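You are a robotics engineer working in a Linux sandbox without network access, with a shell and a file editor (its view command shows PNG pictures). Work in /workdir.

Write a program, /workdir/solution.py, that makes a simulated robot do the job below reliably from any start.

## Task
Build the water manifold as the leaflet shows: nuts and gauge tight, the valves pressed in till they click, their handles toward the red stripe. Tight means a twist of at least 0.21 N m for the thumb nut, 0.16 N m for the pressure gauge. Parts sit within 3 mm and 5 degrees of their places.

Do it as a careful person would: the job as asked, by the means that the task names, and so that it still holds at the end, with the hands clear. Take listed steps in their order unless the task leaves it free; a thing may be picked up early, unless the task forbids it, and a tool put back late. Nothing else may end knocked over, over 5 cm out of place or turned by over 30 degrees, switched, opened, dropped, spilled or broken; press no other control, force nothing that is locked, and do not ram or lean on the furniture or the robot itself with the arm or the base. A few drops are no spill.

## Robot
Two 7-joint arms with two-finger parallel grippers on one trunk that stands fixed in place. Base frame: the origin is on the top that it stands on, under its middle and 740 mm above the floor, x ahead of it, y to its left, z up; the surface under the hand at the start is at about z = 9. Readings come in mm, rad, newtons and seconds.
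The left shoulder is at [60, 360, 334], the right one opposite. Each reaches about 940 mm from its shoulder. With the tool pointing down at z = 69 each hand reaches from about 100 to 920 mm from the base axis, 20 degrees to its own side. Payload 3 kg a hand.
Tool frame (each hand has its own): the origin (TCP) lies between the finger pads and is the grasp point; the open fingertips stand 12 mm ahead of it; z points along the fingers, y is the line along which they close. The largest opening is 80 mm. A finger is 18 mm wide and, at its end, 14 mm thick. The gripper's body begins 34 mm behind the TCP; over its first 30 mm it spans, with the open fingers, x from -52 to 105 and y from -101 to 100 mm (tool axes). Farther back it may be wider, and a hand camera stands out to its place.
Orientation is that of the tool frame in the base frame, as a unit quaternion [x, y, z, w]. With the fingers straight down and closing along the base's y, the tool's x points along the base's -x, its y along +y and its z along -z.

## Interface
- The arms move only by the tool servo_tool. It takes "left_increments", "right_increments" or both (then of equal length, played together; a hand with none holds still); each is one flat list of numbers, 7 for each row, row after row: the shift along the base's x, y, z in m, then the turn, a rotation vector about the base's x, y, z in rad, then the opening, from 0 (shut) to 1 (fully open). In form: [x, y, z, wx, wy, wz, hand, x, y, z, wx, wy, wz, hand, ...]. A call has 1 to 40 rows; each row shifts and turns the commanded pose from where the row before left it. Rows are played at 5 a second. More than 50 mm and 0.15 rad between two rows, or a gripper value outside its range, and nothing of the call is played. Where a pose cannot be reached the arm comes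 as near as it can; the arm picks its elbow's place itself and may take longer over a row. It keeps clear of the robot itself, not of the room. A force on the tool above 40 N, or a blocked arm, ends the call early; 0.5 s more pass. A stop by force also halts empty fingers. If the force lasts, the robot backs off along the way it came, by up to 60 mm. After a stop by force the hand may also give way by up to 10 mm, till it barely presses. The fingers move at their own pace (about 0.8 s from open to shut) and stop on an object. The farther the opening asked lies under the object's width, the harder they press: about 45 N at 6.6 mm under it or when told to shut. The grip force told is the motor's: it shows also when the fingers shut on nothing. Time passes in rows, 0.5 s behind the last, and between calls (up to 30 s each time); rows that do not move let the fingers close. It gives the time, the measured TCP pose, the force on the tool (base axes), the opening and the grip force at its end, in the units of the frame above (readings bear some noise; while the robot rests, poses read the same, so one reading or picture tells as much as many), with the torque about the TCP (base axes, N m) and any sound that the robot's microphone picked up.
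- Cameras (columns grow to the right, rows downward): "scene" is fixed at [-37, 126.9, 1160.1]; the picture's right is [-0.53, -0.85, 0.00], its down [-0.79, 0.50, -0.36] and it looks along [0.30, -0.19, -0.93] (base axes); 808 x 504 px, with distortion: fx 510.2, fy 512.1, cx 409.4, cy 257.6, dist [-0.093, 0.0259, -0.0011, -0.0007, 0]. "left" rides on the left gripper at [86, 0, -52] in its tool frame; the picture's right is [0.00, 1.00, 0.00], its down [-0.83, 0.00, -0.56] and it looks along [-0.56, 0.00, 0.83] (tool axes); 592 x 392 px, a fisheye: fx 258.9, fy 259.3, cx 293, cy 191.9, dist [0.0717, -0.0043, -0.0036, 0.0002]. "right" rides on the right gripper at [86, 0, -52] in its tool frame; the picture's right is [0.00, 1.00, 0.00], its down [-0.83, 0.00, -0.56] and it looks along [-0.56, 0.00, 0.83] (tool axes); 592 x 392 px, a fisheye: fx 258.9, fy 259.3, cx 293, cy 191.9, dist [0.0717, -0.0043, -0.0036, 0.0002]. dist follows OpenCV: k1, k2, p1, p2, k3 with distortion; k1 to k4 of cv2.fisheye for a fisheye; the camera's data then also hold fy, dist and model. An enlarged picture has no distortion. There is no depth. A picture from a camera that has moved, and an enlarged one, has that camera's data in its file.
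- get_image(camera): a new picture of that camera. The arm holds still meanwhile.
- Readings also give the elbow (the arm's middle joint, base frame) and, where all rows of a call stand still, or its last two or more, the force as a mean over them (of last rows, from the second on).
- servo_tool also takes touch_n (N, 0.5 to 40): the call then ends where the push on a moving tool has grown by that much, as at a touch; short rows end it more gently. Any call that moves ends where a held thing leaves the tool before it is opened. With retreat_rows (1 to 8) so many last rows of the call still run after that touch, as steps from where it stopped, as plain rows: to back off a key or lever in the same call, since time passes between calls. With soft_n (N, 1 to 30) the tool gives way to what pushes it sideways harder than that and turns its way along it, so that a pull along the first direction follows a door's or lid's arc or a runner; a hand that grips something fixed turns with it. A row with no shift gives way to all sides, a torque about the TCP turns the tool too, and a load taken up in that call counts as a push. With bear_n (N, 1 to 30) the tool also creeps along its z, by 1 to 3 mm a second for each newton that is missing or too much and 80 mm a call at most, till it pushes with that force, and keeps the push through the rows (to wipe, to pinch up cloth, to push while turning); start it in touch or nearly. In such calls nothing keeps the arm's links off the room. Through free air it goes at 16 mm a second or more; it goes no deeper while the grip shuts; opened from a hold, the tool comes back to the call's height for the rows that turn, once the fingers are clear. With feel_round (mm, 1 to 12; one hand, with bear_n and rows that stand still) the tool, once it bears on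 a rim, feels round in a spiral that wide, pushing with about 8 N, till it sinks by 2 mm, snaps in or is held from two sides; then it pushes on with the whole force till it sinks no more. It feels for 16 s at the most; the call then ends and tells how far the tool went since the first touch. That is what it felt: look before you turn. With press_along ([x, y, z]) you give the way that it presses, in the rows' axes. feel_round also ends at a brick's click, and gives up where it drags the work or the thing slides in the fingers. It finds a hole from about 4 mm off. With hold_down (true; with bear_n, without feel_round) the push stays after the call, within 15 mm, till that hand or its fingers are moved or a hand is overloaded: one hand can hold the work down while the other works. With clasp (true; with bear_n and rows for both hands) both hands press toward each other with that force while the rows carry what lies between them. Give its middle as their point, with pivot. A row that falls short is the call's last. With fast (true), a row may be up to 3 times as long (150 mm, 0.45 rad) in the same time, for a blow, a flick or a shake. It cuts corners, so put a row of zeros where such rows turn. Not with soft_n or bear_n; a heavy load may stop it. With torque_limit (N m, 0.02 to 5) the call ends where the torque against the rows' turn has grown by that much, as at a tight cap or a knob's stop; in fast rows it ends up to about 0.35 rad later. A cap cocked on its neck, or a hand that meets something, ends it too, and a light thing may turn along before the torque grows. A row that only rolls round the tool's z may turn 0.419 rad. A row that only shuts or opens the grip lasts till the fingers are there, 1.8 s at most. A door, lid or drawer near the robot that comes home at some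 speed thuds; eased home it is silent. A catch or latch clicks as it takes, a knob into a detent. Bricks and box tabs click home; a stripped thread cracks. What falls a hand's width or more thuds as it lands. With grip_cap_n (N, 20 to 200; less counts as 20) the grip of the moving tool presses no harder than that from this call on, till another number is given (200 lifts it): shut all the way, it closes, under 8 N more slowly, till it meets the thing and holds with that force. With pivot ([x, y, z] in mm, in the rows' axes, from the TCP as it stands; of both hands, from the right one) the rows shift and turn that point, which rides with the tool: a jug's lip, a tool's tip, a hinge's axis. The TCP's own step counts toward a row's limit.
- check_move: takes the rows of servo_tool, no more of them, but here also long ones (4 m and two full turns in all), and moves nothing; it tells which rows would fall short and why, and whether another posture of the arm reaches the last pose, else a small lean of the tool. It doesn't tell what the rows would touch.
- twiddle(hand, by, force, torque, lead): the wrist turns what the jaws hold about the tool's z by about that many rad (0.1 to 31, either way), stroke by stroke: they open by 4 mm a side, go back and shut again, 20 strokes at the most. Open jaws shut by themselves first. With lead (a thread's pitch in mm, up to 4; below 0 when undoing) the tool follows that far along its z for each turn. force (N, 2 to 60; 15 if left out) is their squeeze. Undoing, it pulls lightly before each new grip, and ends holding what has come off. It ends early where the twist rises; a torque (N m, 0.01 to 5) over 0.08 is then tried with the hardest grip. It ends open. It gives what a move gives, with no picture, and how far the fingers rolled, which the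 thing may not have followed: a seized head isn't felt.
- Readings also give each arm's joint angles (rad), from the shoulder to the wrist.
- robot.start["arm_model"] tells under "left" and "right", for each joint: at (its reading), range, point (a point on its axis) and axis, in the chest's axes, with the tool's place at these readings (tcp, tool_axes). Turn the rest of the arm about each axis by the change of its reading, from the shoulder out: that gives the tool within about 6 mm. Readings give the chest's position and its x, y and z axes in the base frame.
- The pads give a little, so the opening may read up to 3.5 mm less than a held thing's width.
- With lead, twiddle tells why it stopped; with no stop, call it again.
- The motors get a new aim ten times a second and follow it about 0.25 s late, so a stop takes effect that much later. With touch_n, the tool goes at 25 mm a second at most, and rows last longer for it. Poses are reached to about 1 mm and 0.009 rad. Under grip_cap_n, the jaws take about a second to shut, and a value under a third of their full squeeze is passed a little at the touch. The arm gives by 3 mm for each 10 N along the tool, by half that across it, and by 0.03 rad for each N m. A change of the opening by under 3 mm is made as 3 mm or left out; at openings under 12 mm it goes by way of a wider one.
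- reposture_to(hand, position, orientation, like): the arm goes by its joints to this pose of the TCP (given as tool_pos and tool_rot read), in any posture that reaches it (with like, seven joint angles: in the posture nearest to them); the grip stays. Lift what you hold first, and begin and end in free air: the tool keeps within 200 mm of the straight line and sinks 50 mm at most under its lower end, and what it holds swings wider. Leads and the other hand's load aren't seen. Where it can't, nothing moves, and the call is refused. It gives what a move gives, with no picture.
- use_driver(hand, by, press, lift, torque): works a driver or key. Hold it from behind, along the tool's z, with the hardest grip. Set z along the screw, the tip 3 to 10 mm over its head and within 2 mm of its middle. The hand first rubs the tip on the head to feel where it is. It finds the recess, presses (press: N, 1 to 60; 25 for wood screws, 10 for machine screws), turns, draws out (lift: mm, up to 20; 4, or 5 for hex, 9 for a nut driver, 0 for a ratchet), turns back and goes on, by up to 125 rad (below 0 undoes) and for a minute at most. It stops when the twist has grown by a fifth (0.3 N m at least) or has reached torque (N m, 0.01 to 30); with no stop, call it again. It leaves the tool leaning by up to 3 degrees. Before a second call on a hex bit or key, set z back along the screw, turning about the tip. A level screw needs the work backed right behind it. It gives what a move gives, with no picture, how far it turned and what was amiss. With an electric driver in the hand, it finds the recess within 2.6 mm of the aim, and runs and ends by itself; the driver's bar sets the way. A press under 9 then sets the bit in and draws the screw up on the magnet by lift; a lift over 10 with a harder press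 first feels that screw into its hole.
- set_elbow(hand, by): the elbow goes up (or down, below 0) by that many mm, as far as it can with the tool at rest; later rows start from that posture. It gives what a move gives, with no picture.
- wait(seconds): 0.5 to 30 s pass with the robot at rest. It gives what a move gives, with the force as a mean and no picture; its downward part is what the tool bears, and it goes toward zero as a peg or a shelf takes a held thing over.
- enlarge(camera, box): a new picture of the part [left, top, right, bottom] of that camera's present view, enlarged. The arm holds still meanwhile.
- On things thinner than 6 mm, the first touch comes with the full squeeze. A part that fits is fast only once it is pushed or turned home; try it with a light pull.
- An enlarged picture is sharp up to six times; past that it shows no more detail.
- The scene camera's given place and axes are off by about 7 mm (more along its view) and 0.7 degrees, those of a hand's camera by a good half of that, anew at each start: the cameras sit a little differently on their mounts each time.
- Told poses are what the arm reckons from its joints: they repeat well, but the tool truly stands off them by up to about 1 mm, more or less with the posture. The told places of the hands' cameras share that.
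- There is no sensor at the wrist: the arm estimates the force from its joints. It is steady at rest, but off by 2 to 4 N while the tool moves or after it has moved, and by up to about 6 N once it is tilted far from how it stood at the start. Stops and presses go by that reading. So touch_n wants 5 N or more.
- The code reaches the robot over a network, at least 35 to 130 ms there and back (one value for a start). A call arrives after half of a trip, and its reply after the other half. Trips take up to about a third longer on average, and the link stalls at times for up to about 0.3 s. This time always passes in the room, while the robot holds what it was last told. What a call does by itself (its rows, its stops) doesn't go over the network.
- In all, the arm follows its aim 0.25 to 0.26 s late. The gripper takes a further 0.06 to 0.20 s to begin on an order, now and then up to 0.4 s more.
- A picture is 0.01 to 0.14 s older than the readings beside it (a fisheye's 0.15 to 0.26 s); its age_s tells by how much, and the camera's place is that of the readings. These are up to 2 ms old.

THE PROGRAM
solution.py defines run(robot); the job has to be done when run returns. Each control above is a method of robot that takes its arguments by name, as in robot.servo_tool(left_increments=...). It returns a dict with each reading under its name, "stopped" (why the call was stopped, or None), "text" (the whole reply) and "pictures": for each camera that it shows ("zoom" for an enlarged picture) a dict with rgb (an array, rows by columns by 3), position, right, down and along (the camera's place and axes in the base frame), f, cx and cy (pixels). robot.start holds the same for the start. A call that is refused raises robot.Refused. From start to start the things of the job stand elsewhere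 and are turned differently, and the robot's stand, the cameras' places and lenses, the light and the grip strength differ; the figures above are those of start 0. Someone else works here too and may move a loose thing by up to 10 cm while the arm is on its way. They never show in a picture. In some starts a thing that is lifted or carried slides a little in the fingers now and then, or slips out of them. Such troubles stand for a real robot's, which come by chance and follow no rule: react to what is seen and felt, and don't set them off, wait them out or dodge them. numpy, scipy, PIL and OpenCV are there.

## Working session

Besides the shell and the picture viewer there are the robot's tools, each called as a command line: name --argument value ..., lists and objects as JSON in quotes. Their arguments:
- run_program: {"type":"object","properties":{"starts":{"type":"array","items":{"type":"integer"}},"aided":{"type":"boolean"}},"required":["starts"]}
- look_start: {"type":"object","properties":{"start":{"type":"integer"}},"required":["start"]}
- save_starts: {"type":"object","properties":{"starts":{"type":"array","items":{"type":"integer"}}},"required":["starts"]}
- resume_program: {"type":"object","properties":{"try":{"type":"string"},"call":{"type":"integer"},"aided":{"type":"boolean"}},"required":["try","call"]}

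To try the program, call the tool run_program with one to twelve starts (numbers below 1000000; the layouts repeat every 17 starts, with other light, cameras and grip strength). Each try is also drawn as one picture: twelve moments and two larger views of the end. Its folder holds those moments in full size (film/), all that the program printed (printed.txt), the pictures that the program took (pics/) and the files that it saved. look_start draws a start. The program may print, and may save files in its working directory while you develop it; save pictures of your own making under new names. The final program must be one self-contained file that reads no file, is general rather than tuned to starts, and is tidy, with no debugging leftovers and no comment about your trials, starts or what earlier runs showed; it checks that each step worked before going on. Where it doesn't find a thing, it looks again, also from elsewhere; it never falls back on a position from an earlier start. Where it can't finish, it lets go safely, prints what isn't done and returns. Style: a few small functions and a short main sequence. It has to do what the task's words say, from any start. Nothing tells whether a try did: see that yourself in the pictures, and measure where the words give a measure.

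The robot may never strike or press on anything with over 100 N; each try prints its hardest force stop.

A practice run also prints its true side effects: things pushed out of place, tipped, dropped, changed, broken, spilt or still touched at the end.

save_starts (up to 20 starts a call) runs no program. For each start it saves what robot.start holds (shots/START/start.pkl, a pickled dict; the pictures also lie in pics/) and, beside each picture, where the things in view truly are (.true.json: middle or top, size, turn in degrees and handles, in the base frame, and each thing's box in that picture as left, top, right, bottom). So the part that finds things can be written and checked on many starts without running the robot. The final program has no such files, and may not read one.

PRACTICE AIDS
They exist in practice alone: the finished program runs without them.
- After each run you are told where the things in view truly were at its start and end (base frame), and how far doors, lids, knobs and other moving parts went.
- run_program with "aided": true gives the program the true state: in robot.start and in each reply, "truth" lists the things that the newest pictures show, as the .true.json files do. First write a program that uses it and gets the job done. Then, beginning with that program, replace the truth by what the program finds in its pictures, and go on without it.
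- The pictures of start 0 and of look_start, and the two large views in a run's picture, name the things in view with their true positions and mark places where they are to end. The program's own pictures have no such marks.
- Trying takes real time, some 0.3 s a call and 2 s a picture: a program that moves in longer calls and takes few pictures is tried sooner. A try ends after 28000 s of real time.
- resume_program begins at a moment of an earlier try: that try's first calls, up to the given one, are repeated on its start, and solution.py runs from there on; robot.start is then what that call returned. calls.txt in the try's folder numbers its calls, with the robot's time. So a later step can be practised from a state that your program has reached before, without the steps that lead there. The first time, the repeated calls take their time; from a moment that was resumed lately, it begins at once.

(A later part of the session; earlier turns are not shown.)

```bash
cd /workdir && cat src/geom.py src/shapes.py src/view.py src/see.py
```

```text
import contextlib
import functools
import itertools
import math

import cv2
import numpy as np
from scipy import ndimage
from scipy.optimize import least_squares
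from scipy.sparse.csgraph import dijkstra
from scipy.spatial import ConvexHull
from scipy.spatial.transform import Rotation

# ---------------------------------------------------------------- poses (4x4, mm)

X, Y, Z = np.eye(3)


def pose(p=(0, 0, 0), turn=(0, 0, 0)):
    """Pose from a position and a rotation vector or matrix."""
    T = np.eye(4)
    turn = np.asarray(turn, float)
    T[:3, :3] = turn if turn.ndim == 2 else cv2.Rodrigues(turn.copy())[0]
    T[:3, 3] = p
    return T


def shift(x=0.0, y=0.0, z=0.0):
    return pose((x, y, z))


def spin(axis, angle):
    return pose(turn=np.asarray(axis) * angle)


def inv(T):
    return pose(-T[:3, 3] @ T[:3, :3], T[:3, :3].T)


def apply(T, points):
    return np.asarray(points, float) @ T[:3, :3].T + T[:3, 3]


def rotvec(T):
    return Rotation.from_matrix(T[:3, :3]).as_rotvec()


def unit(v):
    return v / np.maximum(np.linalg.norm(v, axis=-1, keepdims=True), 1e-9)


def heading(v):
    return math.atan2(v[1], v[0])


def apart(A, B):
    """Distance (mm) and angle (rad) between two poses."""
    return np.linalg.norm(A[:3, 3] - B[:3, 3]), np.linalg.norm(rotvec(inv(A) @ B))


# ---------------------------------------------------------------- shapes


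class Solid:
    """A convex piece of a thing, of one colour."""

    def __init__(self, colour, points):
        hull = ConvexHull(points)
        self.colour = colour
        self.points = np.asarray(points, float)[hull.vertices]
        self.planes = np.unique(hull.equations.round(4), axis=0)
        self.centre = self.points.mean(0)
        self.radius = np.linalg.norm(self.points - self.centre, axis=1).max()

    def height(self, points):
        """How far the points stand over each face."""
        return points @ self.planes[:, :3].T + self.planes[:, 3]

    def entry(self, eye, rays):
        """How far along each ray the solid begins (inf: missed)."""
        speed = rays @ self.planes[:, :3].T
        t = -self.height(eye) / np.where(np.abs(speed) < 1e-9, 1e-9, speed)
        near, far = np.where(speed < 0, t, 0).max(1), np.where(speed >= 0, t, np.inf).min(1)
        return np.where(near < far, near, np.inf)


def box(colour, x, y, z, bevel=0.0):
    corners = np.array(list(itertools.product(x, y, z)), float)
    inward = np.sign(corners.mean(0) - corners) * bevel
    return Solid(colour, np.vstack([corners + inward * (1 - axis) for axis in np.eye(3)]))


def rod(colour, width, span, at=(0, 0), along=2, bevel=0.0, sides=28):
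    angles = np.arange(sides) * 2 * np.pi / sides
    rings = [(width / 2, span[0] + bevel), (width / 2, span[1] - bevel),
             (width / 2 - bevel, span[0]), (width / 2 - bevel, span[1])]
    points = [(at[0] + r * np.cos(a), at[1] + r * np.sin(a), h) for r, h in rings for a in angles]
    return Solid(colour, np.roll(points, along + 1, axis=1))


def gaps(shape, poses, things, far=60.0):
    """The room (mm, at most far) between a shape at each of its poses and the things."""
    poses = np.asarray(poses).reshape(-1, 4, 4)
    room = np.full(len(poses), float(far))
    for solids, T in things:
        M = inv(T) @ poses
        for a in shape:
            centres = M[:, :3, :3] @ a.centre + M[:, :3, 3]
            for b in solids:
                near = b.height(centres).max(-1) - a.radius < room
                if near.any():
                    R, t = M[near, :3, :3], M[near, None, :3, 3]
                    split = np.maximum(b.height(a.points @ R.swapaxes(1, 2) + t).min(1).max(1),
                                       a.height((b.points - t) @ R).min(1).max(1))
                    room[near] = np.minimum(room[near], split)
    return room


@functools.cache
def hand_shape(gap, back=0):
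    """Fingers, body, camera and wrist in the tool frame, with the space they pass as they draw back that far."""
    profile = [(9, 0, 12), (9, 14, 12), (9, 14, -2), (11, 0, -34), (11, 27, -34)]
    shape = [Solid(None, [(sx * x, sy * (gap / 2 + y), z) for x, y, z in profile for sx in (1, -1)]) for sy in (1, -1)]
    shape += [box(None, (-52, 34), (-102, 102), (-105, -34), 5), box(None, (20, 120), (-20, 20), (-105, -34), 3),
              rod(None, 100, (-260, -100), sides=12)]
    return [Solid(None, np.vstack([solid.points, solid.points - back * Z])) for solid in shape]


def bar_shape(colour):
    shape = [box(colour, (-14.6, 14.6), (-160, 159.5), (0.2, 29.7), 0.6),
             rod("brass", 26.2, (159.5, 167.5), (15, 0), 1), rod("brass", 20.6, (167.5, 185.2), (15, 0), 1, 0.7)]
    shape += [box(colour, (-18.5, 18.5), (y - 3, y + 3), (0.2, 30.8), 0.4) for y in (-118.7, 118.7)]
    for y in PORTS:
        shape += [rod(colour, 28, (29.7, 45), (0, y), bevel=0.5), rod("bore", 15.9, (44.9, 45.05), (0, y))]
    if colour == "blue":
        shape += [rod("brass", 24.6, (29.7, 45.3), (0, GAUGE_PORT), bevel=0.5),
                  rod("bore", 12.2, (45.2, 45.35), (0, GAUGE_PORT))]
    return shape


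def valve_shape(colour):
    return [rod("brass", 15.3, (0, 14.7), bevel=1), rod("brass", 24.5, (14.7, 19)),
            box(colour, (-11.7, 11.7), (-11.7, 11.7), (19, 50.5), 1.2), rod(colour, 22, (50.5, 66.8), bevel=1),
            box("pale", (17.3, 23.8), (-5.3, 5.3), (20, 54.6), 0.8)]


def plate_shape():
    """x runs from the red stripe to the blue one, y toward the inlets."""
    shape = [box("grey", (-103, 103), (-190, 190), (0, 18)),
             box("blue", (70.2, 91.8), (-19.8, 109.8), (18, 18.1)), box("red", (-91.8, -70.2), (-19.8, 109.8), (18, 18.1))]
    for y in STUDS:
        span = (y - 11.8, y + 11.8)
        shape += [box("dark", x, span, (18, top), 0.6) for x, top in
                  [((-69.8, 69.8), 26.2), ((-29.1, 29.1), 43.7), ((61, 69.7), 43.7), ((-69.7, -61), 43.7)]]
        shape.append(rod("pale", 8.2, (43.7, 79.5), (0, y), bevel=1))
    return shape


STUDS, PORTS, GAUGE_PORT = (135.0, -135.0), (91.8, 35.8, -20.2), -83.3
PLATE = plate_shape()
STRAP = [box("pale", (-67.8, 67.8), (-12, 12), (16.8, 16.9)), box("pale", (-61.8, 61.8), (-12, 12), (8.8, 8.9)),
         box("steel", (-67.8, 67.8), (-12, 12), (8.9, 16.8)), rod("bore", 9.4, (8.75, 16.95)),
         box("steel", (61.8, 67.8), (-12, 12), (0, 8.9)), box("steel", (-67.8, -61.8), (-12, 12), (0, 8.9))]
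NUT = [rod("brass", 17, (0, 7)), rod("dark", 31.3, (7, 18.9), bevel=0.3)]
GAUGE = [rod("brass", 11.5, (0, 10)), rod("brass", 19, (10, 19.5)), rod("pale", 49.8, (19.5, 41.8), bevel=0.7)]
BLOCK = [box("brown", (-108, 108), (-108, 108), (0, 20))]
LEAFLET = [Solid("print", [(x, y, z) for x, z in [(0, 0), (134, 265), (193, 0)] for y in (-210, 210)])]
TABLE = [box("wood", (-2000, 2000), (-2000, 2000), (-100, 0))]
WALLS = [box(None, (480, 900), (-2000, 2000), (0, 1500)), box(None, (-1000, 900), (-1200, -800), (0, 1500))]
POLE = [rod(None, 104, (0, 60), sides=12), box(None, (-120, 72), (-36, 36), (60, 122)),
        box(None, (-200, 25), (-45, 45), (122, 1200))]
FOOT = [rod(None, 150, (0, 140), sides=16), box(None, (-155, 0), (-95, 95), (0, 140)), rod(None, 120, (140, 390), sides=16)]


# ---------------------------------------------------------------- pictures

TINTS = {"red": (1, -1, 0), "blue": (-1, 0, 1), "brass": (0, 1, -1), "dark": (-.33, -.33, -.33),
         "bore": (-.33, -.33, -.33), "brown": (-.33, -.33, -.33), "pale": (-.6, 0, 1.2), "print": (-1.2, 0, 1.6)}


class View:
    """One picture with the pose of its camera."""

    def __init__(self, picture, mount=np.eye(4)):
        axes = np.array([picture["right"], picture["down"], picture["along"]]).T
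        self.told = pose(picture["position"], Rotation.from_matrix(axes).as_matrix())
        self.T = self.told @ mount
        self.rgb = picture["rgb"]
        self.logs = np.log(cv2.GaussianBlur(self.rgb.astype(np.float32), (0, 0), 0.8) + 12)
        self.f = np.array([picture["f"], picture.get("fy", picture["f"])])
        self.centre = np.array([picture["cx"], picture["cy"]])
        self.dist = picture["dist"] if picture.get("model") == "fisheye" else None

    def bend(self, angle):
        """Image radius, in focal lengths, of a ray this far off the axis."""
        if self.dist is None:
            return np.tan(np.minimum(angle, 1.5))
        return angle * np.polyval([*self.dist[::-1], 1], np.minimum(angle, 1.5) ** 2)

    def project(self, points, camera=None):
        p = apply(inv(self.T if camera is None else camera), points)
        r = np.hypot(p[..., 0], p[..., 1]) + 1e-9
        return self.centre + self.f * p[..., :2] * (self.bend(np.arctan2(r, p[..., 2])) / r)[..., None]

    def rays(self, pixels):
        q = (np.asarray(pixels, float) - self.centre) / self.f
        angles = np.linspace(0, 1.5, 1500)
        angle = np.interp(np.linalg.norm(q, axis=-1), self.bend(angles), angles)[..., None]
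        return np.concatenate([unit(q) * np.sin(angle), np.cos(angle)], -1) @ self.T[:3, :3].T

    def on_level(self, pixels, z):
        rays = self.rays(pixels)
        return self.T[:3, 3] + rays * ((z - self.T[2, 3]) / rays[..., 2:])

    def inside(self, pixels, margin=2):
        return ((pixels > margin) & (pixels < np.array(self.rgb.shape[1::-1]) - margin - 1)).all(-1)

    def sample(self, image, pixels):
        return cv2.remap(image, pixels.astype(np.float32), None, cv2.INTER_LINEAR, borderMode=cv2.BORDER_REPLICATE)


def outline(solid, eye, step):
    """Points on a solid's outline as seen from eye, and the outward directions there."""
    ahead = unit(solid.centre - eye)
    across = unit(np.cross(ahead, (0.31, 0.73, 0.61)))
    d = solid.points - eye
    flat = np.stack([d @ across, d @ np.cross(ahead, across)], 1) / np.maximum(d @ ahead, 1)[:, None]
    ring = solid.points[cv2.convexHull(flat.astype(np.float32), returnPoints=False).ravel()]
    edges = np.roll(ring, -1, 0) - ring
    lengths = np.linalg.norm(np.cross(edges, unit(ring - eye)), axis=1) + 1e-9
    ends = np.cumsum(lengths)
    s = np.arange(step / 2, ends[-1], step)
    i = np.searchsorted(ends, s)
    points = ring[i] + edges[i] * (1 - (ends[i] - s) / lengths[i])[:, None]
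    return points, unit(np.cross(edges[i], points - eye))


def visible_outline(view, shape, T, others, step):
    """Outline points of a thing that nothing hides and that have another colour beside them."""
    eye = apply(inv(T), view.T[:3, 3])
    pieces = [(s, *outline(s, eye, step)) for s in shape if s.colour in TINTS]
    owner = np.concatenate([[k] * len(p[1]) for k, p in enumerate(pieces)]).astype(int)
    points, out = (np.vstack([p[k] for p in pieces]) for k in (1, 2))
    colour = np.array([p[0].colour for p in pieces])[owner]
    depth = np.linalg.norm(points - eye, axis=1)
    keep = view.inside(view.project(apply(T, points)), 4)
    for solids, U in [(shape, T), *others]:
        M = inv(U) @ T
        origin = apply(M, eye)
        on, beside = (unit(points + side * out - eye) @ M[:3, :3].T for side in (-0.2, 1.0))
        for solid in solids:
            towards = solid.centre - origin
            i = np.flatnonzero(keep & (np.linalg.norm(np.cross(on, towards), axis=1) < solid.radius + 5))
            if not len(i):
                continue
            hidden = (solid.entry(origin, on[i]) < depth[i] - 1) & np.array([p[0] is not solid for p in pieces])[owner[i]]
            next_to = solid.entry(origin, beside[i])
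            keep[i] = ~(hidden | (next_to < np.where((colour[i] == solid.colour) | (solid.colour is None), np.inf, depth[i] - 8)))
    return points[keep], out[keep], colour[keep]


def find_edges(view, shape, T, others, reach, step):
    """For each outline point the nearby place in the picture where its colour ends."""
    points, out, colour = visible_outline(view, shape, T, others, step)
    if not len(points):
        return points, np.zeros((0, 2)), np.zeros((0, 2)), np.zeros(0)
    pixels = view.project(apply(T, points))
    per_mm = view.project(apply(T, points + out)) - pixels
    scale = np.linalg.norm(per_mm, axis=1)
    n = int(np.clip(reach * np.median(scale), 3, 40)) + 1
    offsets = np.arange(-n, n + 1)
    lines = view.sample(view.logs, pixels[:, None] + offsets[None, :, None] * unit(per_mm)[:, None])
    fall = -np.gradient(np.einsum("ijk,ik->ij", lines, np.array([TINTS[c] for c in colour])), axis=1)
    best = (fall * (1 - 0.5 * (offsets / n) ** 2))[:, 1:-1].argmax(1) + 1
    a, b, c = (fall[np.arange(len(best)), best + k] for k in (-1, 0, 1))
    place = offsets[best] + np.clip((c - a) / np.maximum(2 * (2 * b - a - c), 1e-6), -1, 1)
    weight = np.clip((b - 0.008) / 0.03, 0, 1) * (b >= np.maximum(a, c))
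    return points, pixels + place[:, None] * unit(per_mm), per_mm / scale[:, None] ** 2, weight


def misfit(view, edges, T, camera=None):
    """How far (mm) each outline point lies from the edge that was found for it."""
    points, pixels, normal, _ = edges
    return ((view.project(apply(T, points), camera) - pixels) * normal).sum(1)


# ---------------------------------------------------------------- recognising things

COLOURS = ["red", "blue", "brass", "pale", "dark", "brown", "bore", "print"]
SHOWS_AS = {"grey": "pale", "steel": "pale"}
SIGHTS = np.array([(math.cos(2.4 * k) * math.sqrt(1 - z * z), math.sin(2.4 * k) * math.sqrt(1 - z * z), z)
                   for k, z in enumerate(np.linspace(1, -1, 160))])


def first_hit(things, eye, rays):
    """The depth and the solid that each ray meets first; eye is one point, or one for each ray."""
    depth, met = np.full(len(rays), np.inf), np.full(len(rays), None)
    for solids, T in things:
        origins, ways = np.broadcast_arrays(apply(inv(T), eye), rays @ T[:3, :3])
        for solid in solids:
            towards = solid.centre - origins
            i = np.flatnonzero((towards ** 2).sum(1) - (towards * ways).sum(1) ** 2 < solid.radius ** 2)
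            entry = solid.entry(origins[i], ways[i])
            nearer = entry < depth[i]
            depth[i[nearer]], met[i[nearer]] = entry[nearer], solid
    return depth, met


def covered(view, things):
    """For each colour the pixels where the things show it, or show something that is no part of the job."""
    height, width = view.rgb.shape[:2]
    pixels = np.stack(np.meshgrid(np.arange(1, width + 2, 3), np.arange(1, height + 2, 3)), -1)
    met = first_hit(things, view.T[:3, 3], view.rays(pixels).reshape(-1, 3))[1]
    masks = np.zeros((len(met), len(COLOURS)), np.uint8)
    for solid in set(met) - {None}:
        colour = SHOWS_AS.get(solid.colour, solid.colour)
        masks[met == solid] = [colour in (None, "print", c) or (c == "print" and colour != "wood") for c in COLOURS]
    masks = ndimage.maximum_filter(masks.reshape(*pixels.shape[:2], -1), (3, 3, 1))
    return masks.repeat(3, 0).repeat(3, 1)[:height, :width] > 0


def colour_maps(view):
    """For each colour how much each pixel speaks for it (1) or against it (-1)."""
    red, green, blue = np.moveaxis(view.logs, 2, 0)
    tones = np.dstack([view.logs.mean(2), red - green, green - blue])
    lit = tones[tones[..., 0] > np.median(tones[..., 0]) - 0.3]
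    wood = np.median(lit[lit[:, 2] > np.percentile(lit[:, 2], 97) - 0.13], 0)
    light, redness, yellowness = np.moveaxis(tones - wood, 2, 0)
    is_red, is_blue = (redness - 0.3) / 0.15, (-redness - yellowness - 0.55) / 0.15
    plain = np.minimum((-yellowness - 0.085) / 0.04, np.minimum(-is_red, -is_blue))
    maps = dict(red=is_red, blue=is_blue, brass=(yellowness - 0.2) / 0.1, bore=(-light - 0.6) / 0.2,
                pale=np.minimum(plain, (light + 0.5) / 0.1), dark=np.minimum(plain + 0.5, (-light - 0.25) / 0.1),
                brown=np.minimum((redness - light / 3 - 0.1) / 0.05, -plain), print=np.max([plain, is_red, is_blue], 0))
    in_circle = view.rays(np.stack(np.meshgrid(*map(np.arange, light.shape[::-1])), -1)) @ view.T[:3, 2] > 0.45
    return np.dstack([maps[c] for c in COLOURS]).clip(-1, 1) * in_circle[..., None]


class Looks:
    """How a shape looks from all sides: points on it with their colours, and a rim of points beside it."""

    def __init__(self, shape, step):
        corners = np.vstack([solid.points for solid in shape])
        self.shape, self.centre = shape, (corners.min(0) + corners.max(0)) / 2
        self.radius = np.linalg.norm(corners - self.centre, axis=1).max()
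        colour = max(shape, key=lambda solid: np.prod(np.ptp(solid.points, axis=0))).colour
        self.colour = SHOWS_AS.get(colour, colour)
        self.corners, self.step = corners[ConvexHull(corners).vertices], step

    @functools.cache
    def seen_from(self, k):
        across = unit(np.cross(SIGHTS[k], (0.31, 0.73, 0.61)))
        steps = np.arange(-self.radius - self.step, self.radius + 2 * self.step, self.step)
        grid = self.centre + steps[:, None, None] * across + steps[:, None] * np.cross(SIGHTS[k], across)
        start = grid.reshape(-1, 3) + 2 * self.radius * SIGHTS[k]
        depth, met = first_hit([(self.shape, np.eye(4))], start, np.tile(-SIGHTS[k], (len(start), 1)))
        on = np.isfinite(depth)
        depth = ndimage.minimum_filter(depth.reshape(grid.shape[:2]), 3).ravel().clip(np.where(on, depth, 0))
        rim = np.isfinite(depth) & ~on
        points = np.vstack([start[i] - depth[i, None] * SIGHTS[k] for i in (on, rim)])
        colours = [solid.colour for solid in met[on]] + [self.colour] * rim.sum()
        weights = [0.2 if solid.colour == "steel" else 1 for solid in met[on]] + [-0.7] * rim.sum()
        return points, np.array([COLOURS.index(SHOWS_AS.get(c, c)) for c in colours]), np.array(weights)

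    def match(self, views, poses):
        """For each pose the evidence for it and how much could have been seen, both in whole sights."""
        evidence, seen = np.zeros((2, len(poses)))
        usual = np.abs(self.seen_from(0)[2]).sum()
        for view in views:
            eyes = np.einsum("ni,nij->nj", view.T[:3, 3] - poses[:, :3, 3], poses[:, :3, :3]) - self.centre
            sights, middles = (eyes @ SIGHTS.T).argmax(1), poses[:, :3, :3] @ self.centre + poses[:, :3, 3]
            worth = np.clip((330 + self.radius ** 2 / 200 - np.linalg.norm((middles - view.T[:3, 3])[:, :2], axis=1)) / 120, 0, 1)
            for k in np.unique(sights[worth > 0]):
                (points, colours, weights), i = self.seen_from(int(k)), (sights == k) & (worth > 0)
                pixels = view.project(points @ poses[i, :3, :3].swapaxes(1, 2) + poses[i, None, :3, 3])
                column, row = np.moveaxis(np.rint(pixels).astype(int), 2, 0)
                inside = view.inside(pixels, 0)
                values = view.maps[row * inside, column * inside, colours] * inside
                evidence[i] += values @ weights * worth[i] / usual
                seen[i] += (values != 0) @ np.abs(weights) * worth[i] / usual
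        return evidence, seen

    def moved(self, poses, steps):
        """The poses after shifts (mm) and turns (in 1/50 rad) about the shape's middle."""
        result = np.array(poses)
        result[..., :3, :3] = Rotation.from_rotvec(steps[..., 3:] / 50).as_matrix() @ poses[..., :3, :3]
        result[..., :3, 3] += (poses - result)[..., :3, :3] @ self.centre + steps[..., :3]
        return result

    def climb(self, views, poses, slack):
        """Improve the match of each pose by small random steps."""
        rng, count = np.random.default_rng(0), len(poses)
        spread = np.repeat([6 + self.radius / 12, min(15, 800 / self.radius)], 3)
        for reach in np.geomspace(1, 0.1, 9):
            steps = rng.normal(size=(count * 24, 6)) * spread * reach @ slack.T
            steps[::24] = 0
            trials = self.moved(np.repeat(poses, 24, 0), steps)
            poses = trials[24 * np.arange(count) + self.match(views, trials)[0].reshape(count, 24).argmax(1)]
        return poses

    def fit(self, views, T, others, slack, reaches=(4, 2, 1.2)):
        """The pose near T whose outline fits the edges in the pictures, and the share of the outline that does."""
        def misfits(x):
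            return np.concatenate([misfit(view, found, self.moved(T, slack @ x)) for view, found in zip(views, edges)])

        x = np.zeros(6)
        for reach in reaches:
            edges = [find_edges(view, self.shape, self.moved(T, slack @ x), others + view.robot, reach, min(self.step / 3, 3))
                     for view in views]
            weights = np.concatenate([found[3] for found in edges])
            if len(weights) < 12:
                return T, 0.0
            x = robust_fit(misfits, x, weights, reach)
        return self.moved(T, slack @ x), float(np.mean(weights * (np.abs(misfits(x)) < reaches[-1] / 2)))


def robust_fit(misfits, x, weights, reach):
    """The small x that makes the weighted misfits least, heeding little those that are far off."""
    for _ in range(3):
        heed = np.sqrt(weights / (1 + (misfits(x) * 3 / reach) ** 2))
        x = least_squares(lambda x: np.concatenate([misfits(x) * heed, 0.1 * x]), x, method="lm", max_nfev=8 * len(x)).x
    return x


def slack_along(T, shares):
    """How freely (0 to 1) a pose may shift along and turn about the axes of T."""
    return np.kron(np.eye(2), T[:3, :3]) * shares


FREE, LEVEL = np.eye(6), np.diag([1, 1, .004, .002, .002, 1])
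```

```bash
cd /workdir && cat src/kin.py src/arm.py src/move.py src/find.py
```

```text
# ---------------------------------------------------------------- kinematics


class Chain:
    """The joints of one arm."""

    def __init__(self, model, chest):
        self.at, self.axis = np.array(model["at"]), unit(np.array(model["axis"]) @ chest[:3, :3].T)
        self.point = apply(chest, model["point"])
        self.low, self.high = np.array(model["range"]).T
        self.tool = chest @ pose(model["tcp"], Rotation.from_matrix(np.array(model["tool_axes"]).T).as_matrix())
        self.rest = np.array([0, 0, 0, 2.1, 0, 1.0, (self.low[6] + self.high[6]) / 2])

    def forward(self, q):
        """Tool poses, joint places and joint axes for rows of joint angles."""
        T = np.tile(np.eye(4), (len(q), 1, 1))
        points, axes = [], []
        for axis, point, angle in zip(self.axis, self.point, (q - self.at).T):
            points.append(T[:, :3, :3] @ point + T[:, :3, 3])
            axes.append(T[:, :3, :3] @ axis)
            step = np.tile(np.eye(4), (len(q), 1, 1))
            step[:, :3, :3] = Rotation.from_rotvec(angle[:, None] * axis).as_matrix()
            step[:, :3, 3] = point - step[:, :3, :3] @ point
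            T = T @ step
        return T @ self.tool, np.stack(points, 1), np.stack(axes, 1)

    def follow(self, goals, q, rounds=40):
        """Joint angles near q that reach the goals, and whether they do."""
        q = np.array(q, float)
        for k in range(rounds + 1):
            T, points, axes = self.forward(q)
            turn = Rotation.from_matrix(goals[:, :3, :3] @ T[:, :3, :3].swapaxes(1, 2)).as_rotvec()
            error = np.hstack([(goals - T)[:, :3, 3] / 400, turn])
            if k == rounds:
                return q, np.abs(error).max(1) < 0.003
            J = np.concatenate([np.cross(axes, T[:, None, :3, 3] - points) / 400, axes], 2).swapaxes(1, 2)
            room = np.clip(np.stack([q - self.low, self.high - q]), 0.05, 0.6)
            ease = (k < rounds - 8) * np.clip(
                (self.rest - q) * [.02, 0, .15, 0, .05, 0, .02] + 0.03 * (1 / room[0] - 1 / room[1]), -0.3, 0.3)
            wanted = error[..., None] - J @ ease[..., None]
            move = ease + (J.swapaxes(1, 2) @ np.linalg.solve(J @ J.swapaxes(1, 2) + 1e-3 * np.eye(6), wanted))[..., 0]
            q = np.clip(q + move / np.maximum(1, np.abs(move).max(1, keepdims=True) / 0.4), self.low + .02, self.high - .02)

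    def strain(self, q):
        """How awkward a posture is: far from rest, near a limit or nearly stretched."""
        room = np.minimum(q - self.low, self.high - q)
        return ((q - self.rest) ** 2 @ [.1, .1, .3, .1, .15, .1, .05] + (np.maximum(0.35 - room, 0) ** 2).sum(1) * 25
                + np.maximum(1.0 - q[:, 3], 0) ** 2 * 20)

    def solve(self, goals):
        """The easiest posture for each goal and its strain (inf: out of reach)."""
        goals = np.array(goals).reshape(-1, 4, 4)
        starts = [self.rest + [0, 0, 0, 0, 0, 0, roll] for roll in (-2, 0, 2)]
        starts += [[0.4 * side, 0.3, 0, 2.8, 2.1 * side, 0.1, roll] for side in (-1, 1) for roll in (-2.3, 0.7)]
        seeds = np.repeat(np.array(starts)[:, None], len(goals), 1)
        reach = goals[:, :2, 3] - 150 * goals[:, :2, 2] - self.point[0, :2]
        seeds[..., 0] += np.arctan2(reach[:, 1], reach[:, 0]) * self.axis[0, 2]
        q, reached = self.follow(np.tile(goals, (len(starts), 1, 1)), seeds.reshape(-1, 7))
        strain = np.where(reached, self.strain(q), np.inf).reshape(len(starts), -1)
        return q.reshape(len(starts), -1, 7)[strain.argmin(0), np.arange(len(goals))], strain.min(0)

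    def links(self, q):
        """Centres of balls that enclose the arm: seven from the shoulder to the wrist, the wrist, the shoulder."""
        T, points, axes = self.forward(q)
        shoulder, elbow, wrist = points[:, 1], points[:, 3], points[:, 5]
        return np.stack([shoulder + (elbow - shoulder) * k for k in (.3, .65, 1)]
                        + [elbow + (wrist - elbow) * k for k in (.25, .5, .75, 1)]
                        + [T[:, :3, 3] - k * T[:, :3, 2] for k in (205,)] + [shoulder + k * axes[:, 1] for k in (-60, 60)], 1)


# ---------------------------------------------------------------- the arms

LINK_RADIUS = 68
BALL = [Solid(None, LINK_RADIUS * 1.12 * unit(np.array(list(itertools.product((-1, 0, 1), repeat=3)))))]


class Trouble(Exception):
    """A step did not work."""


class Arm:
    """One arm with its gripper and its camera."""

    def __init__(self, robot, readings, name):
        self.robot, self.readings, self.name = robot, readings, name
        chest = pose(readings["chest position"], np.array(readings["chest axes"]).T)
        self.chain = Chain(readings["arm_model"][name], chest)
        self.foot = (FOOT, shift(*self.chain.point[0, :2]))
        self.lens = View(readings["pictures"][name])
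        self.camera = inv(self.T) @ self.lens.told
        self.mount = np.eye(4)
        self.opening = self.gap
        self.load, self.hold = None, None

    def read(self, what):
        return np.array(self.readings[f"{self.name}_{what}"], float)

    @property
    def T(self):
        return pose(self.read("tool_pos"), Rotation.from_quat(self.read("tool_rot")).as_matrix())

    @property
    def q(self):
        return self.read("joint angles")

    @property
    def gap(self):
        return float(self.read("finger_gap"))

    def shape(self):
        """The hand and what it holds, in the tool frame."""
        return hand_shape(round(self.gap)) + (self.load.kind.bulk(inv(self.hold)) if self.load else [])

    def body(self, q=None):
        """The whole arm as things, as it stands or in the posture q."""
        q = np.array([self.q if q is None else q])
        return [(self.shape(), self.chain.forward(q)[0][0])] + [(BALL, pose(p)) for p in self.chain.links(q)[0]]

    def call(self, control, **arguments):
        try:
            reply = getattr(self.robot, control)(**arguments)
        except self.robot.Refused as refusal:
            raise Trouble(f"{control} was refused: {refusal}") from None
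        self.readings.update(reply)
        return reply

    def play(self, step, turn, count, **guards):
        row = [*np.divide(step, 1000), *turn, min(self.opening / 80, 1)]
        return self.call("servo_tool", **{f"{self.name}_increments": [float(v) for v in row] * count}, **guards)

    def rest(self, seconds=0.5):
        return self.call("wait", seconds=seconds)

    def grip(self, opening):
        self.opening = opening
        return self.play((0, 0, 0), (0, 0, 0), 3)

    def slide(self, goal, pace=5.0, **guards):
        """Move the tool straight to a pose, pace mm a row; the reply tells of a stop."""
        step, turn = (goal - self.T)[:3, 3], rotvec(goal @ inv(self.T))
        count = int(min(40, max(np.linalg.norm(step) / pace, np.linalg.norm(turn) * 100 / pace) + 1))
        return self.play(step / count, turn / count, count, **guards)

    def swing(self, goal, q):
        """Move by the joints to a pose, in the posture q."""
        reply = self.call("reposture_to", hand=self.name, position=goal[:3, 3].tolist(), like=q.tolist(),
                          orientation=Rotation.from_matrix(goal[:3, :3]).as_quat().tolist())
        if reply["stopped"] or apart(self.T, goal)[0] > 8:
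            raise Trouble(f"the {self.name} arm stopped on its way: {reply['stopped']}")

    def picture(self, points=None):
        """A picture from the hand, enlarged on the points if some are given."""
        if points is None:
            return View(self.call("get_image", camera=self.name)["pictures"][self.name], self.mount)
        pixels = self.lens.project(points, self.T @ self.camera @ self.mount)
        size = np.array(self.lens.rgb.shape[1::-1])
        middle = np.clip((pixels.min(0) + pixels.max(0)) / 2, 30, size - 30)
        half = np.clip(np.ptp(pixels, axis=0) / 2 + 12, 45, 170)
        frame = np.concatenate([np.maximum(middle - half, 0), np.minimum(middle + half, size)])
        return View(self.call("enlarge", camera=self.name, box=[int(v) for v in frame])["pictures"]["zoom"], self.mount)


# ---------------------------------------------------------------- free moves

DOWN = spin(Y, np.pi)


class Cell:
    """The arms and what is known of the room."""

    def __init__(self, robot):
        readings = dict(robot.start)
        self.arms = [Arm(robot, readings, name) for name in ("left", "right")]
        self.fixtures = [(TABLE, np.eye(4)), (POLE, np.eye(4))]
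        self.unseen = [([box(None, (100, 900), (-900, 1100), (0, 130)), box(None, (560, 900), (-900, 1100), (0, 255))],
                        np.eye(4)), (WALLS, shift(280, min(290, self.arms[1].T[1, 3] + 670)))]
        self.parts = []
        self.plate = None
        self.rng = np.random.default_rng(0)

    def other(self, arm):
        return self.arms[arm is self.arms[0]]

    def things(self, without=None):
        """All that stands still."""
        held = [arm.load for arm in self.arms]
        return (self.fixtures + [arm.foot for arm in self.arms]
                + [(p.kind.shape, p.T) for p in self.parts if p.T is not None and p not in [without, *held]])

    def look(self, arm, points=None):
        """A picture from a hand that knows where the robot itself is in it."""
        view = arm.picture(points)
        view.arm, view.tool, other = arm, view.told @ inv(arm.camera), self.other(arm)
        view.robot = ([(hand_shape(round(arm.gap))[:3], view.tool), (hand_shape(round(other.gap)), other.T)]
                      + arm.body()[1:6] + arm.body()[9:] + other.body()[1:])
        return view

    def room(self, arm, q, shape=None, with_other=False, without=None):
        """How much room the hand, its load and the links have in each posture."""
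        things = self.things(without) + self.unseen + (self.other(arm).body() if with_other else [])
        links, room = arm.chain.links(q)[:, :8], gaps(shape or arm.shape(), arm.chain.forward(q)[0], things)
        for solids, T in things:
            for solid in solids if solids is not arm.foot[0] or T is not arm.foot[1] else []:
                room = np.minimum(room, solid.height(apply(inv(T), links)).max(2).min(1) - LINK_RADIUS)
        return room


def leg_is_free(cell, arm, a, b, ends):
    """Whether the straight way in joint space has room; ends are the postures that may have less, with theirs."""
    q = np.linspace(a, b, int(np.abs(b - a).max() / 0.04) + 3)
    places = arm.chain.forward(q)[0][:, :3, 3]
    need = np.min([np.minimum(25, room - 3 + 60 * np.abs(q - end).max(1)) for end, room in ends], 0)
    return (places[:, 2].min() > min(places[0, 2], places[-1, 2]) - 35
            and np.linalg.norm(places - np.linspace(places[0], places[-1], len(q)), axis=1).max() < 170
            and (cell.room(arm, q, with_other=True) > need).all())


def find_way(cell, arm, goal):
    """Postures that lead from the arm's own to the goal posture."""
    ends = np.array([arm.q, goal])
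    tight = list(zip(ends, cell.room(arm, ends, with_other=True)))
    if tight[1][1] < 3:
        return None
    if leg_is_free(cell, arm, *ends, tight):
        return [goal]
    rng = np.random.default_rng(0)
    mixed = ends[0] + rng.uniform(-0.1, 1.1, (300, 1)).clip(0, 1) * (ends[1] - ends[0])
    mixed += rng.normal(size=(300, 7)) * rng.uniform(0.05, 0.5, (300, 1)) - [0, .15, 0, .1, 0, 0, 0]
    mixed = mixed.clip(arm.chain.low + 0.1, arm.chain.high - 0.1)
    nodes = np.vstack([ends, mixed[cell.room(arm, mixed, with_other=True) > 32][:100]])
    lengths = np.linalg.norm((nodes[:, None] - nodes) * [2, 2, 2, 2, 1, 1, .5], axis=2) + 0.5
    lengths[0, 1], checked = np.inf, set()
    for _ in range(150):
        total, before = dijkstra(lengths, indices=0, return_predecessors=True)
        if np.isinf(total[1]):
            break
        way = [1]
        while way[0]:
            way.insert(0, before[way[0]])
        for leg in itertools.pairwise(way):
            if leg not in checked and not leg_is_free(cell, arm, *nodes[list(leg)], tight):
                lengths[leg] = np.inf
                break
            checked.add(leg)
        else:
            return list(nodes[way[1:]])
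    return None


def park(cell, arm, clear_of):
    """Fold an arm up, away from the given points."""
    q = np.array([[a, lean, 0, 2.4, 0, 0.75 - lean, roll] for a in np.radians(np.arange(-45, 46, 15))
                  for lean in (-0.5, -0.9) for roll in (-1.5, 0)])
    q = q[cell.room(arm, q, with_other=True) > 20]
    tools = arm.chain.forward(q)[0]
    own = np.hstack([arm.chain.links(q), tools[:, None, :3, 3]])
    distance = np.linalg.norm(own[:, :, None] - clear_of, axis=3).min((1, 2))
    cost = np.abs(q - arm.q).sum(1) * 15 - np.minimum(distance, 400)
    for k in np.argsort(cost)[:4]:
        if way := find_way(cell, arm, q[k]):
            for posture in way:
                arm.swing(arm.chain.forward(posture[None])[0][0], posture)
            return


def travel(cell, arm, goal, q, beside_other=False):
    """Bring the tool to a pose through free air; the other arm makes way unless they are to meet."""
    other = cell.other(arm)
    swept = np.linspace(arm.q, q, 6)[1:]
    wanted = np.vstack([*arm.chain.links(swept), arm.chain.forward(swept)[0][:, :3, 3], apply(goal, [0, 0, 80])])
    taken = np.vstack([other.chain.links(other.q[None])[0], other.T[:3, 3]])
    if not beside_other and np.linalg.norm(wanted[:, None] - taken, axis=2).min() < 270:
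        park(cell, other, wanted)
    way = find_way(cell, arm, q)
    if way is None:
        raise Trouble(f"the {arm.name} arm has no free way")
    for posture in way[:-1]:
        arm.swing(arm.chain.forward(posture[None])[0][0], posture)
    arm.swing(goal, q)


def viewpoints(cell, arm, target, distance, leans):
    """Tool poses and postures that look at a point, the direction of each look, and its cost."""
    sight = apply(arm.camera, [0, -0.12 * distance, distance])
    tools = np.array([pose(target) @ spin(Z, yaw) @ spin(Y, 0.48 - lean) @ DOWN @ pose(-sight)
                      for lean in leans for yaw in np.radians(np.arange(0, 360, 30))])
    q, strain = arm.chain.solve(tools)
    eyes = (tools @ arm.camera)[:, :3, 3]
    cost = strain + 0.3 * np.abs(q - arm.q).max(1) + np.where(cell.room(arm, q) < 25, np.inf, 0)
    return tools, q, unit(eyes - target), cost


def go_look(cell, arms, target, distance, leans=(0.0, 0.3), extra=lambda tools, ways: 0):
    """Bring the best placed of the arms to where its camera looks at a point."""
    options = []
    for arm in arms:
        tools, q, ways, cost = viewpoints(cell, arm, np.array(target, float), distance, leans)
        options += zip(cost + extra(tools, ways), itertools.repeat(arm), tools, q)
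    for cost, arm, tool, q in sorted(options, key=lambda option: option[0])[:4]:
        if cost < 30:
            with contextlib.suppress(Trouble):
                travel(cell, arm, tool, q)
                arm.rest()
                return arm
    raise Trouble("no camera can be brought there")


# ---------------------------------------------------------------- finding things


def mask_known(views, things):
    """Let the pictures speak only of what the things do not explain."""
    for view in views:
        view.maps = colour_maps(view) * ~covered(view, things + view.robot)


def rest_poses(kind, places):
    """The ways a part can lie with its middle over each of the places."""
    poses = []
    for up in kind.ups:
        tilt = pose(turn=Rotation.align_vectors([Z], [up])[0].as_matrix())
        centre, lowest = apply(tilt, kind.centre), apply(tilt, kind.corners)[:, 2].min()
        poses += [spin(Z, k * np.pi / 12) @ shift(-centre[0], -centre[1], -lowest) @ tilt for k in range(24)]
    return (np.array([pose(place) for place in places])[:, None] @ poses).reshape(-1, 4, 4)


def best_pose(looks, views, poses, slack):
    """The best match from the given beginnings: pose, evidence, and its share of what could be seen."""
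    poses = looks.climb(views, poses[np.argsort(-looks.match(views, poses)[0])[:10]], slack)
    evidence, seen = looks.match(views, poses)
    k = evidence.argmax()
    return poses[k], evidence[k], evidence[k] / max(seen[k], 0.5)


def grid(middle, reach, step):
    xs, ys = (np.arange(-r, r + 1, step) for r in reach)
    return np.stack(np.broadcast_arrays(xs[:, None], ys, 0), -1) + np.multiply(middle, (1, 1, 0))


def find_fixture(looks, views, middle, reach):
    """The pose of something large that stands about square to the robot."""
    poses = np.array([pose(place, Z * angle) for place in grid(middle, reach, 20).reshape(-1, 3)
                      for angle in np.radians(np.arange(-30, 31, 10))])
    T, _, share = best_pose(looks, views, poses, LEVEL)
    return T if share > 0.2 else None


def likely_places(colour, views, middle, reach):
    """Places about which the pictures show most of a colour."""
    points = grid(middle, reach, 4)
    votes = np.zeros(points.shape[:2])
    for height in (14, 32, 60):
        total, weight = np.zeros((2, *points.shape[:2]))
        for view in views:
            pixels = view.project(points + Z * height)
            value = view.sample(view.maps[..., COLOURS.index(colour)].copy(), pixels) * view.inside(pixels)
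            nearness = (300 / np.linalg.norm(points - view.T[:3, 3], axis=2)) ** 4
            total, weight = total + value * nearness, weight + (value != 0) * nearness
        shown = ndimage.gaussian_filter(np.maximum(total / (weight + 0.03), 0), 2)
        votes = np.maximum(votes, shown - 0.7 * ndimage.gaussian_filter(shown, 8) - height / 1000)
    peaks = (votes == ndimage.maximum_filter(votes, 7)) & (votes > 0.08)
    return points[peaks][np.argsort(-votes[peaks])]


def search(kind, views, others, middle, reach):
    """The pose of the best matching part of a kind within reach of middle, or None."""
    places = likely_places(kind.colour, views, middle, reach)[:24]
    if not len(places):
        return None
    floors = [(solids[:1], T) for solids, T in others if solids is TABLE or solids is BLOCK or solids is PLATE]
    places[:, 2] = 300 - first_hit(floors, places + 300 * Z, np.tile(-Z, (len(places), 1)))[0]
    (T, evidence, share), slack = best_pose(kind, views, rest_poses(kind, places), LEVEL), LEVEL
    if share < 0.8:
        turns = [pose(turn=R) @ pose(-kind.centre) for R in Rotation.random(500, random_state=2).as_matrix()]
        middles = np.array([pose(apply(T, kind.centre) * [1, 1, 0] + Z * height) for height in (22, 40, 70)])
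        tumbled = best_pose(kind, views, (middles[:, None] @ turns).reshape(-1, 4, 4), FREE)
        if tumbled[1] > 1.15 * evidence and gaps(kind.shape, tumbled[0], others) < 3:
            (T, evidence, share), slack = tumbled, FREE
    near = sorted(views, key=lambda view: -kind.match([view], T[None])[0][0])[:3]
    T, quality = kind.fit(near, T, others, slack, (5, 3, 2))
    note("search", kind.name, apply(T, kind.centre), T[2, :3], "ev %.2f share %.2f q %.2f" % (evidence, share, quality), slack is FREE)
    return T if share > 0.3 else None


def find_plate(cell):
    looks = Looks(PLATE, 14)
    for arm, place in zip([*cell.arms, cell.arms[0]], [(340, 40, 0), (340, -200, 0), (340, 300, 0)]):
        view = cell.look(go_look(cell, [arm], place, 420, (0.1,)))
        mask_known([view], cell.fixtures)
        if (T := find_fixture(looks, [view], (330, 30, 0), (140, 440))) is not None:
            cell.plate = Part(Looks(PLATE, 6), looks.fit([view], T, [], LEVEL, (10, 6, 4))[0])
            cell.fixtures += [(PLATE, cell.plate.T), (WALLS, cell.plate.T)]
            cell.unseen.pop()
            return
    raise Trouble("the mounting plate is not to be seen")


def calibrate(cell, arm):
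    """Learn from pictures of the plate how the hand's camera sits on its mount, and where the plate is."""
    plate, views = cell.plate, []
    for y, distance, lean in ((0, 330, 0.0), (-70, 240, 0.45), (70, 250, 0.5), (-30, 260, 0.25)):
        def unlike_before(tools, ways):
            return 8 * (1 - ways[:, 2]) + sum(2 * np.maximum(0, tools[:, :3, 0] @ view.tool[:3, 0])
                                              + 2 * ways @ unit(view.T[:3, 3] - plate.T[:3, 3]) for view in views)

        with contextlib.suppress(Trouble):
            go_look(cell, [arm], apply(plate.T, (0, y, 30)), distance, (lean, lean + 0.3, lean + 0.55), unlike_before)
            views.append(cell.look(arm, apply(plate.T, list(itertools.product((-92, 92), (-150, 150), (18, 60))))))
    if len(views) < 2:
        raise Trouble(f"the {arm.name} camera cannot be brought to the plate")

    def state(x):
        return pose(x[:3] / 3, x[3:6] / 1500), plate.kind.moved(plate.T, LEVEL @ x[6:])

    def misfits(x):
        mount, T = state(x)
        return np.concatenate([misfit(view, found, T, view.told @ mount) for view, found in zip(views, edges)])

    x = np.zeros(12)
    for reach in (12, 7, 4, 2, 1.2):
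        edges = [find_edges(view, PLATE, state(x)[1], view.robot, reach, 3) for view in views]
        x = robust_fit(misfits, x, np.concatenate([found[3] for found in edges]), reach)
        for view in views:
            view.T = view.told @ state(x)[0]
    note("calib", arm.name, len(views), x[:3] / 3, np.degrees(x[3:6] / 1500), state(x)[1][:3, 3], np.median(np.abs(misfits(x))))
    arm.mount, plate.T[:] = state(x)


def overview(cell, offset=(0, 0)):
    """Pictures of the whole bench."""
    views = []
    for x, y in ((-110, -450), (170, -450), (170, -150), (-110, -150), (-110, 150), (170, 150), (170, 450), (-110, 450)):
        with contextlib.suppress(Trouble):
            place = apply(cell.plate.T, (x + offset[0], y + offset[1], 0))
            views.append(cell.look(go_look(cell, cell.arms, place, 380, (0.0, 0.3, 0.55), lambda _, ways: 18 * (1 - ways[:, 2]))))
    return views


def find_parts(cell, views, middle, reach):
    """Seek the parts whose place is not known."""
    mask_known(views, cell.things())
    for part in cell.parts:
        if part.T is None:
            part.T = search(part.kind, views, cell.things(), middle, reach)
            for view in views if part.T is not None else []:
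                view.maps *= ~covered(view, [(part.kind.shape, part.T)])


def survey(cell):
    """Find the plate, what stands about it, and the parts."""
    find_plate(cell)
    for arm in cell.arms:
        calibrate(cell, arm)
    views = overview(cell)
    mask_known(views, cell.things())
    for shape, step, place, reach in ((BLOCK, 14, (60, -340, 0), (80, 80)), (LEAFLET, 24, (260, 0, 0), (100, 160))):
        looks = Looks(shape, step)
        if (T := find_fixture(looks, views, apply(cell.plate.T, place), reach)) is None:
            raise Trouble("the parts' block or the leaflet is not to be seen")
        cell.fixtures.append((shape, looks.fit(views, T, cell.things(), LEVEL, (10, 5, 3))[0]))
        note("fixture", (inv(cell.plate.T) @ cell.fixtures[-1][1])[:3, 3], np.degrees(rotvec(cell.fixtures[-1][1])))
    cell.unseen.clear()
    cell.parts = [Part(kinds()[name]) for name, count in COUNTS.items() for _ in range(count)]
    find_parts(cell, views, apply(cell.plate.T, (40, 0, 0)), (340, 720))


COUNTS = {"red bar": 1, "blue bar": 1, "red valve": 3, "blue valve": 3, "gauge": 1, "strap": 2, "nut": 2}
```

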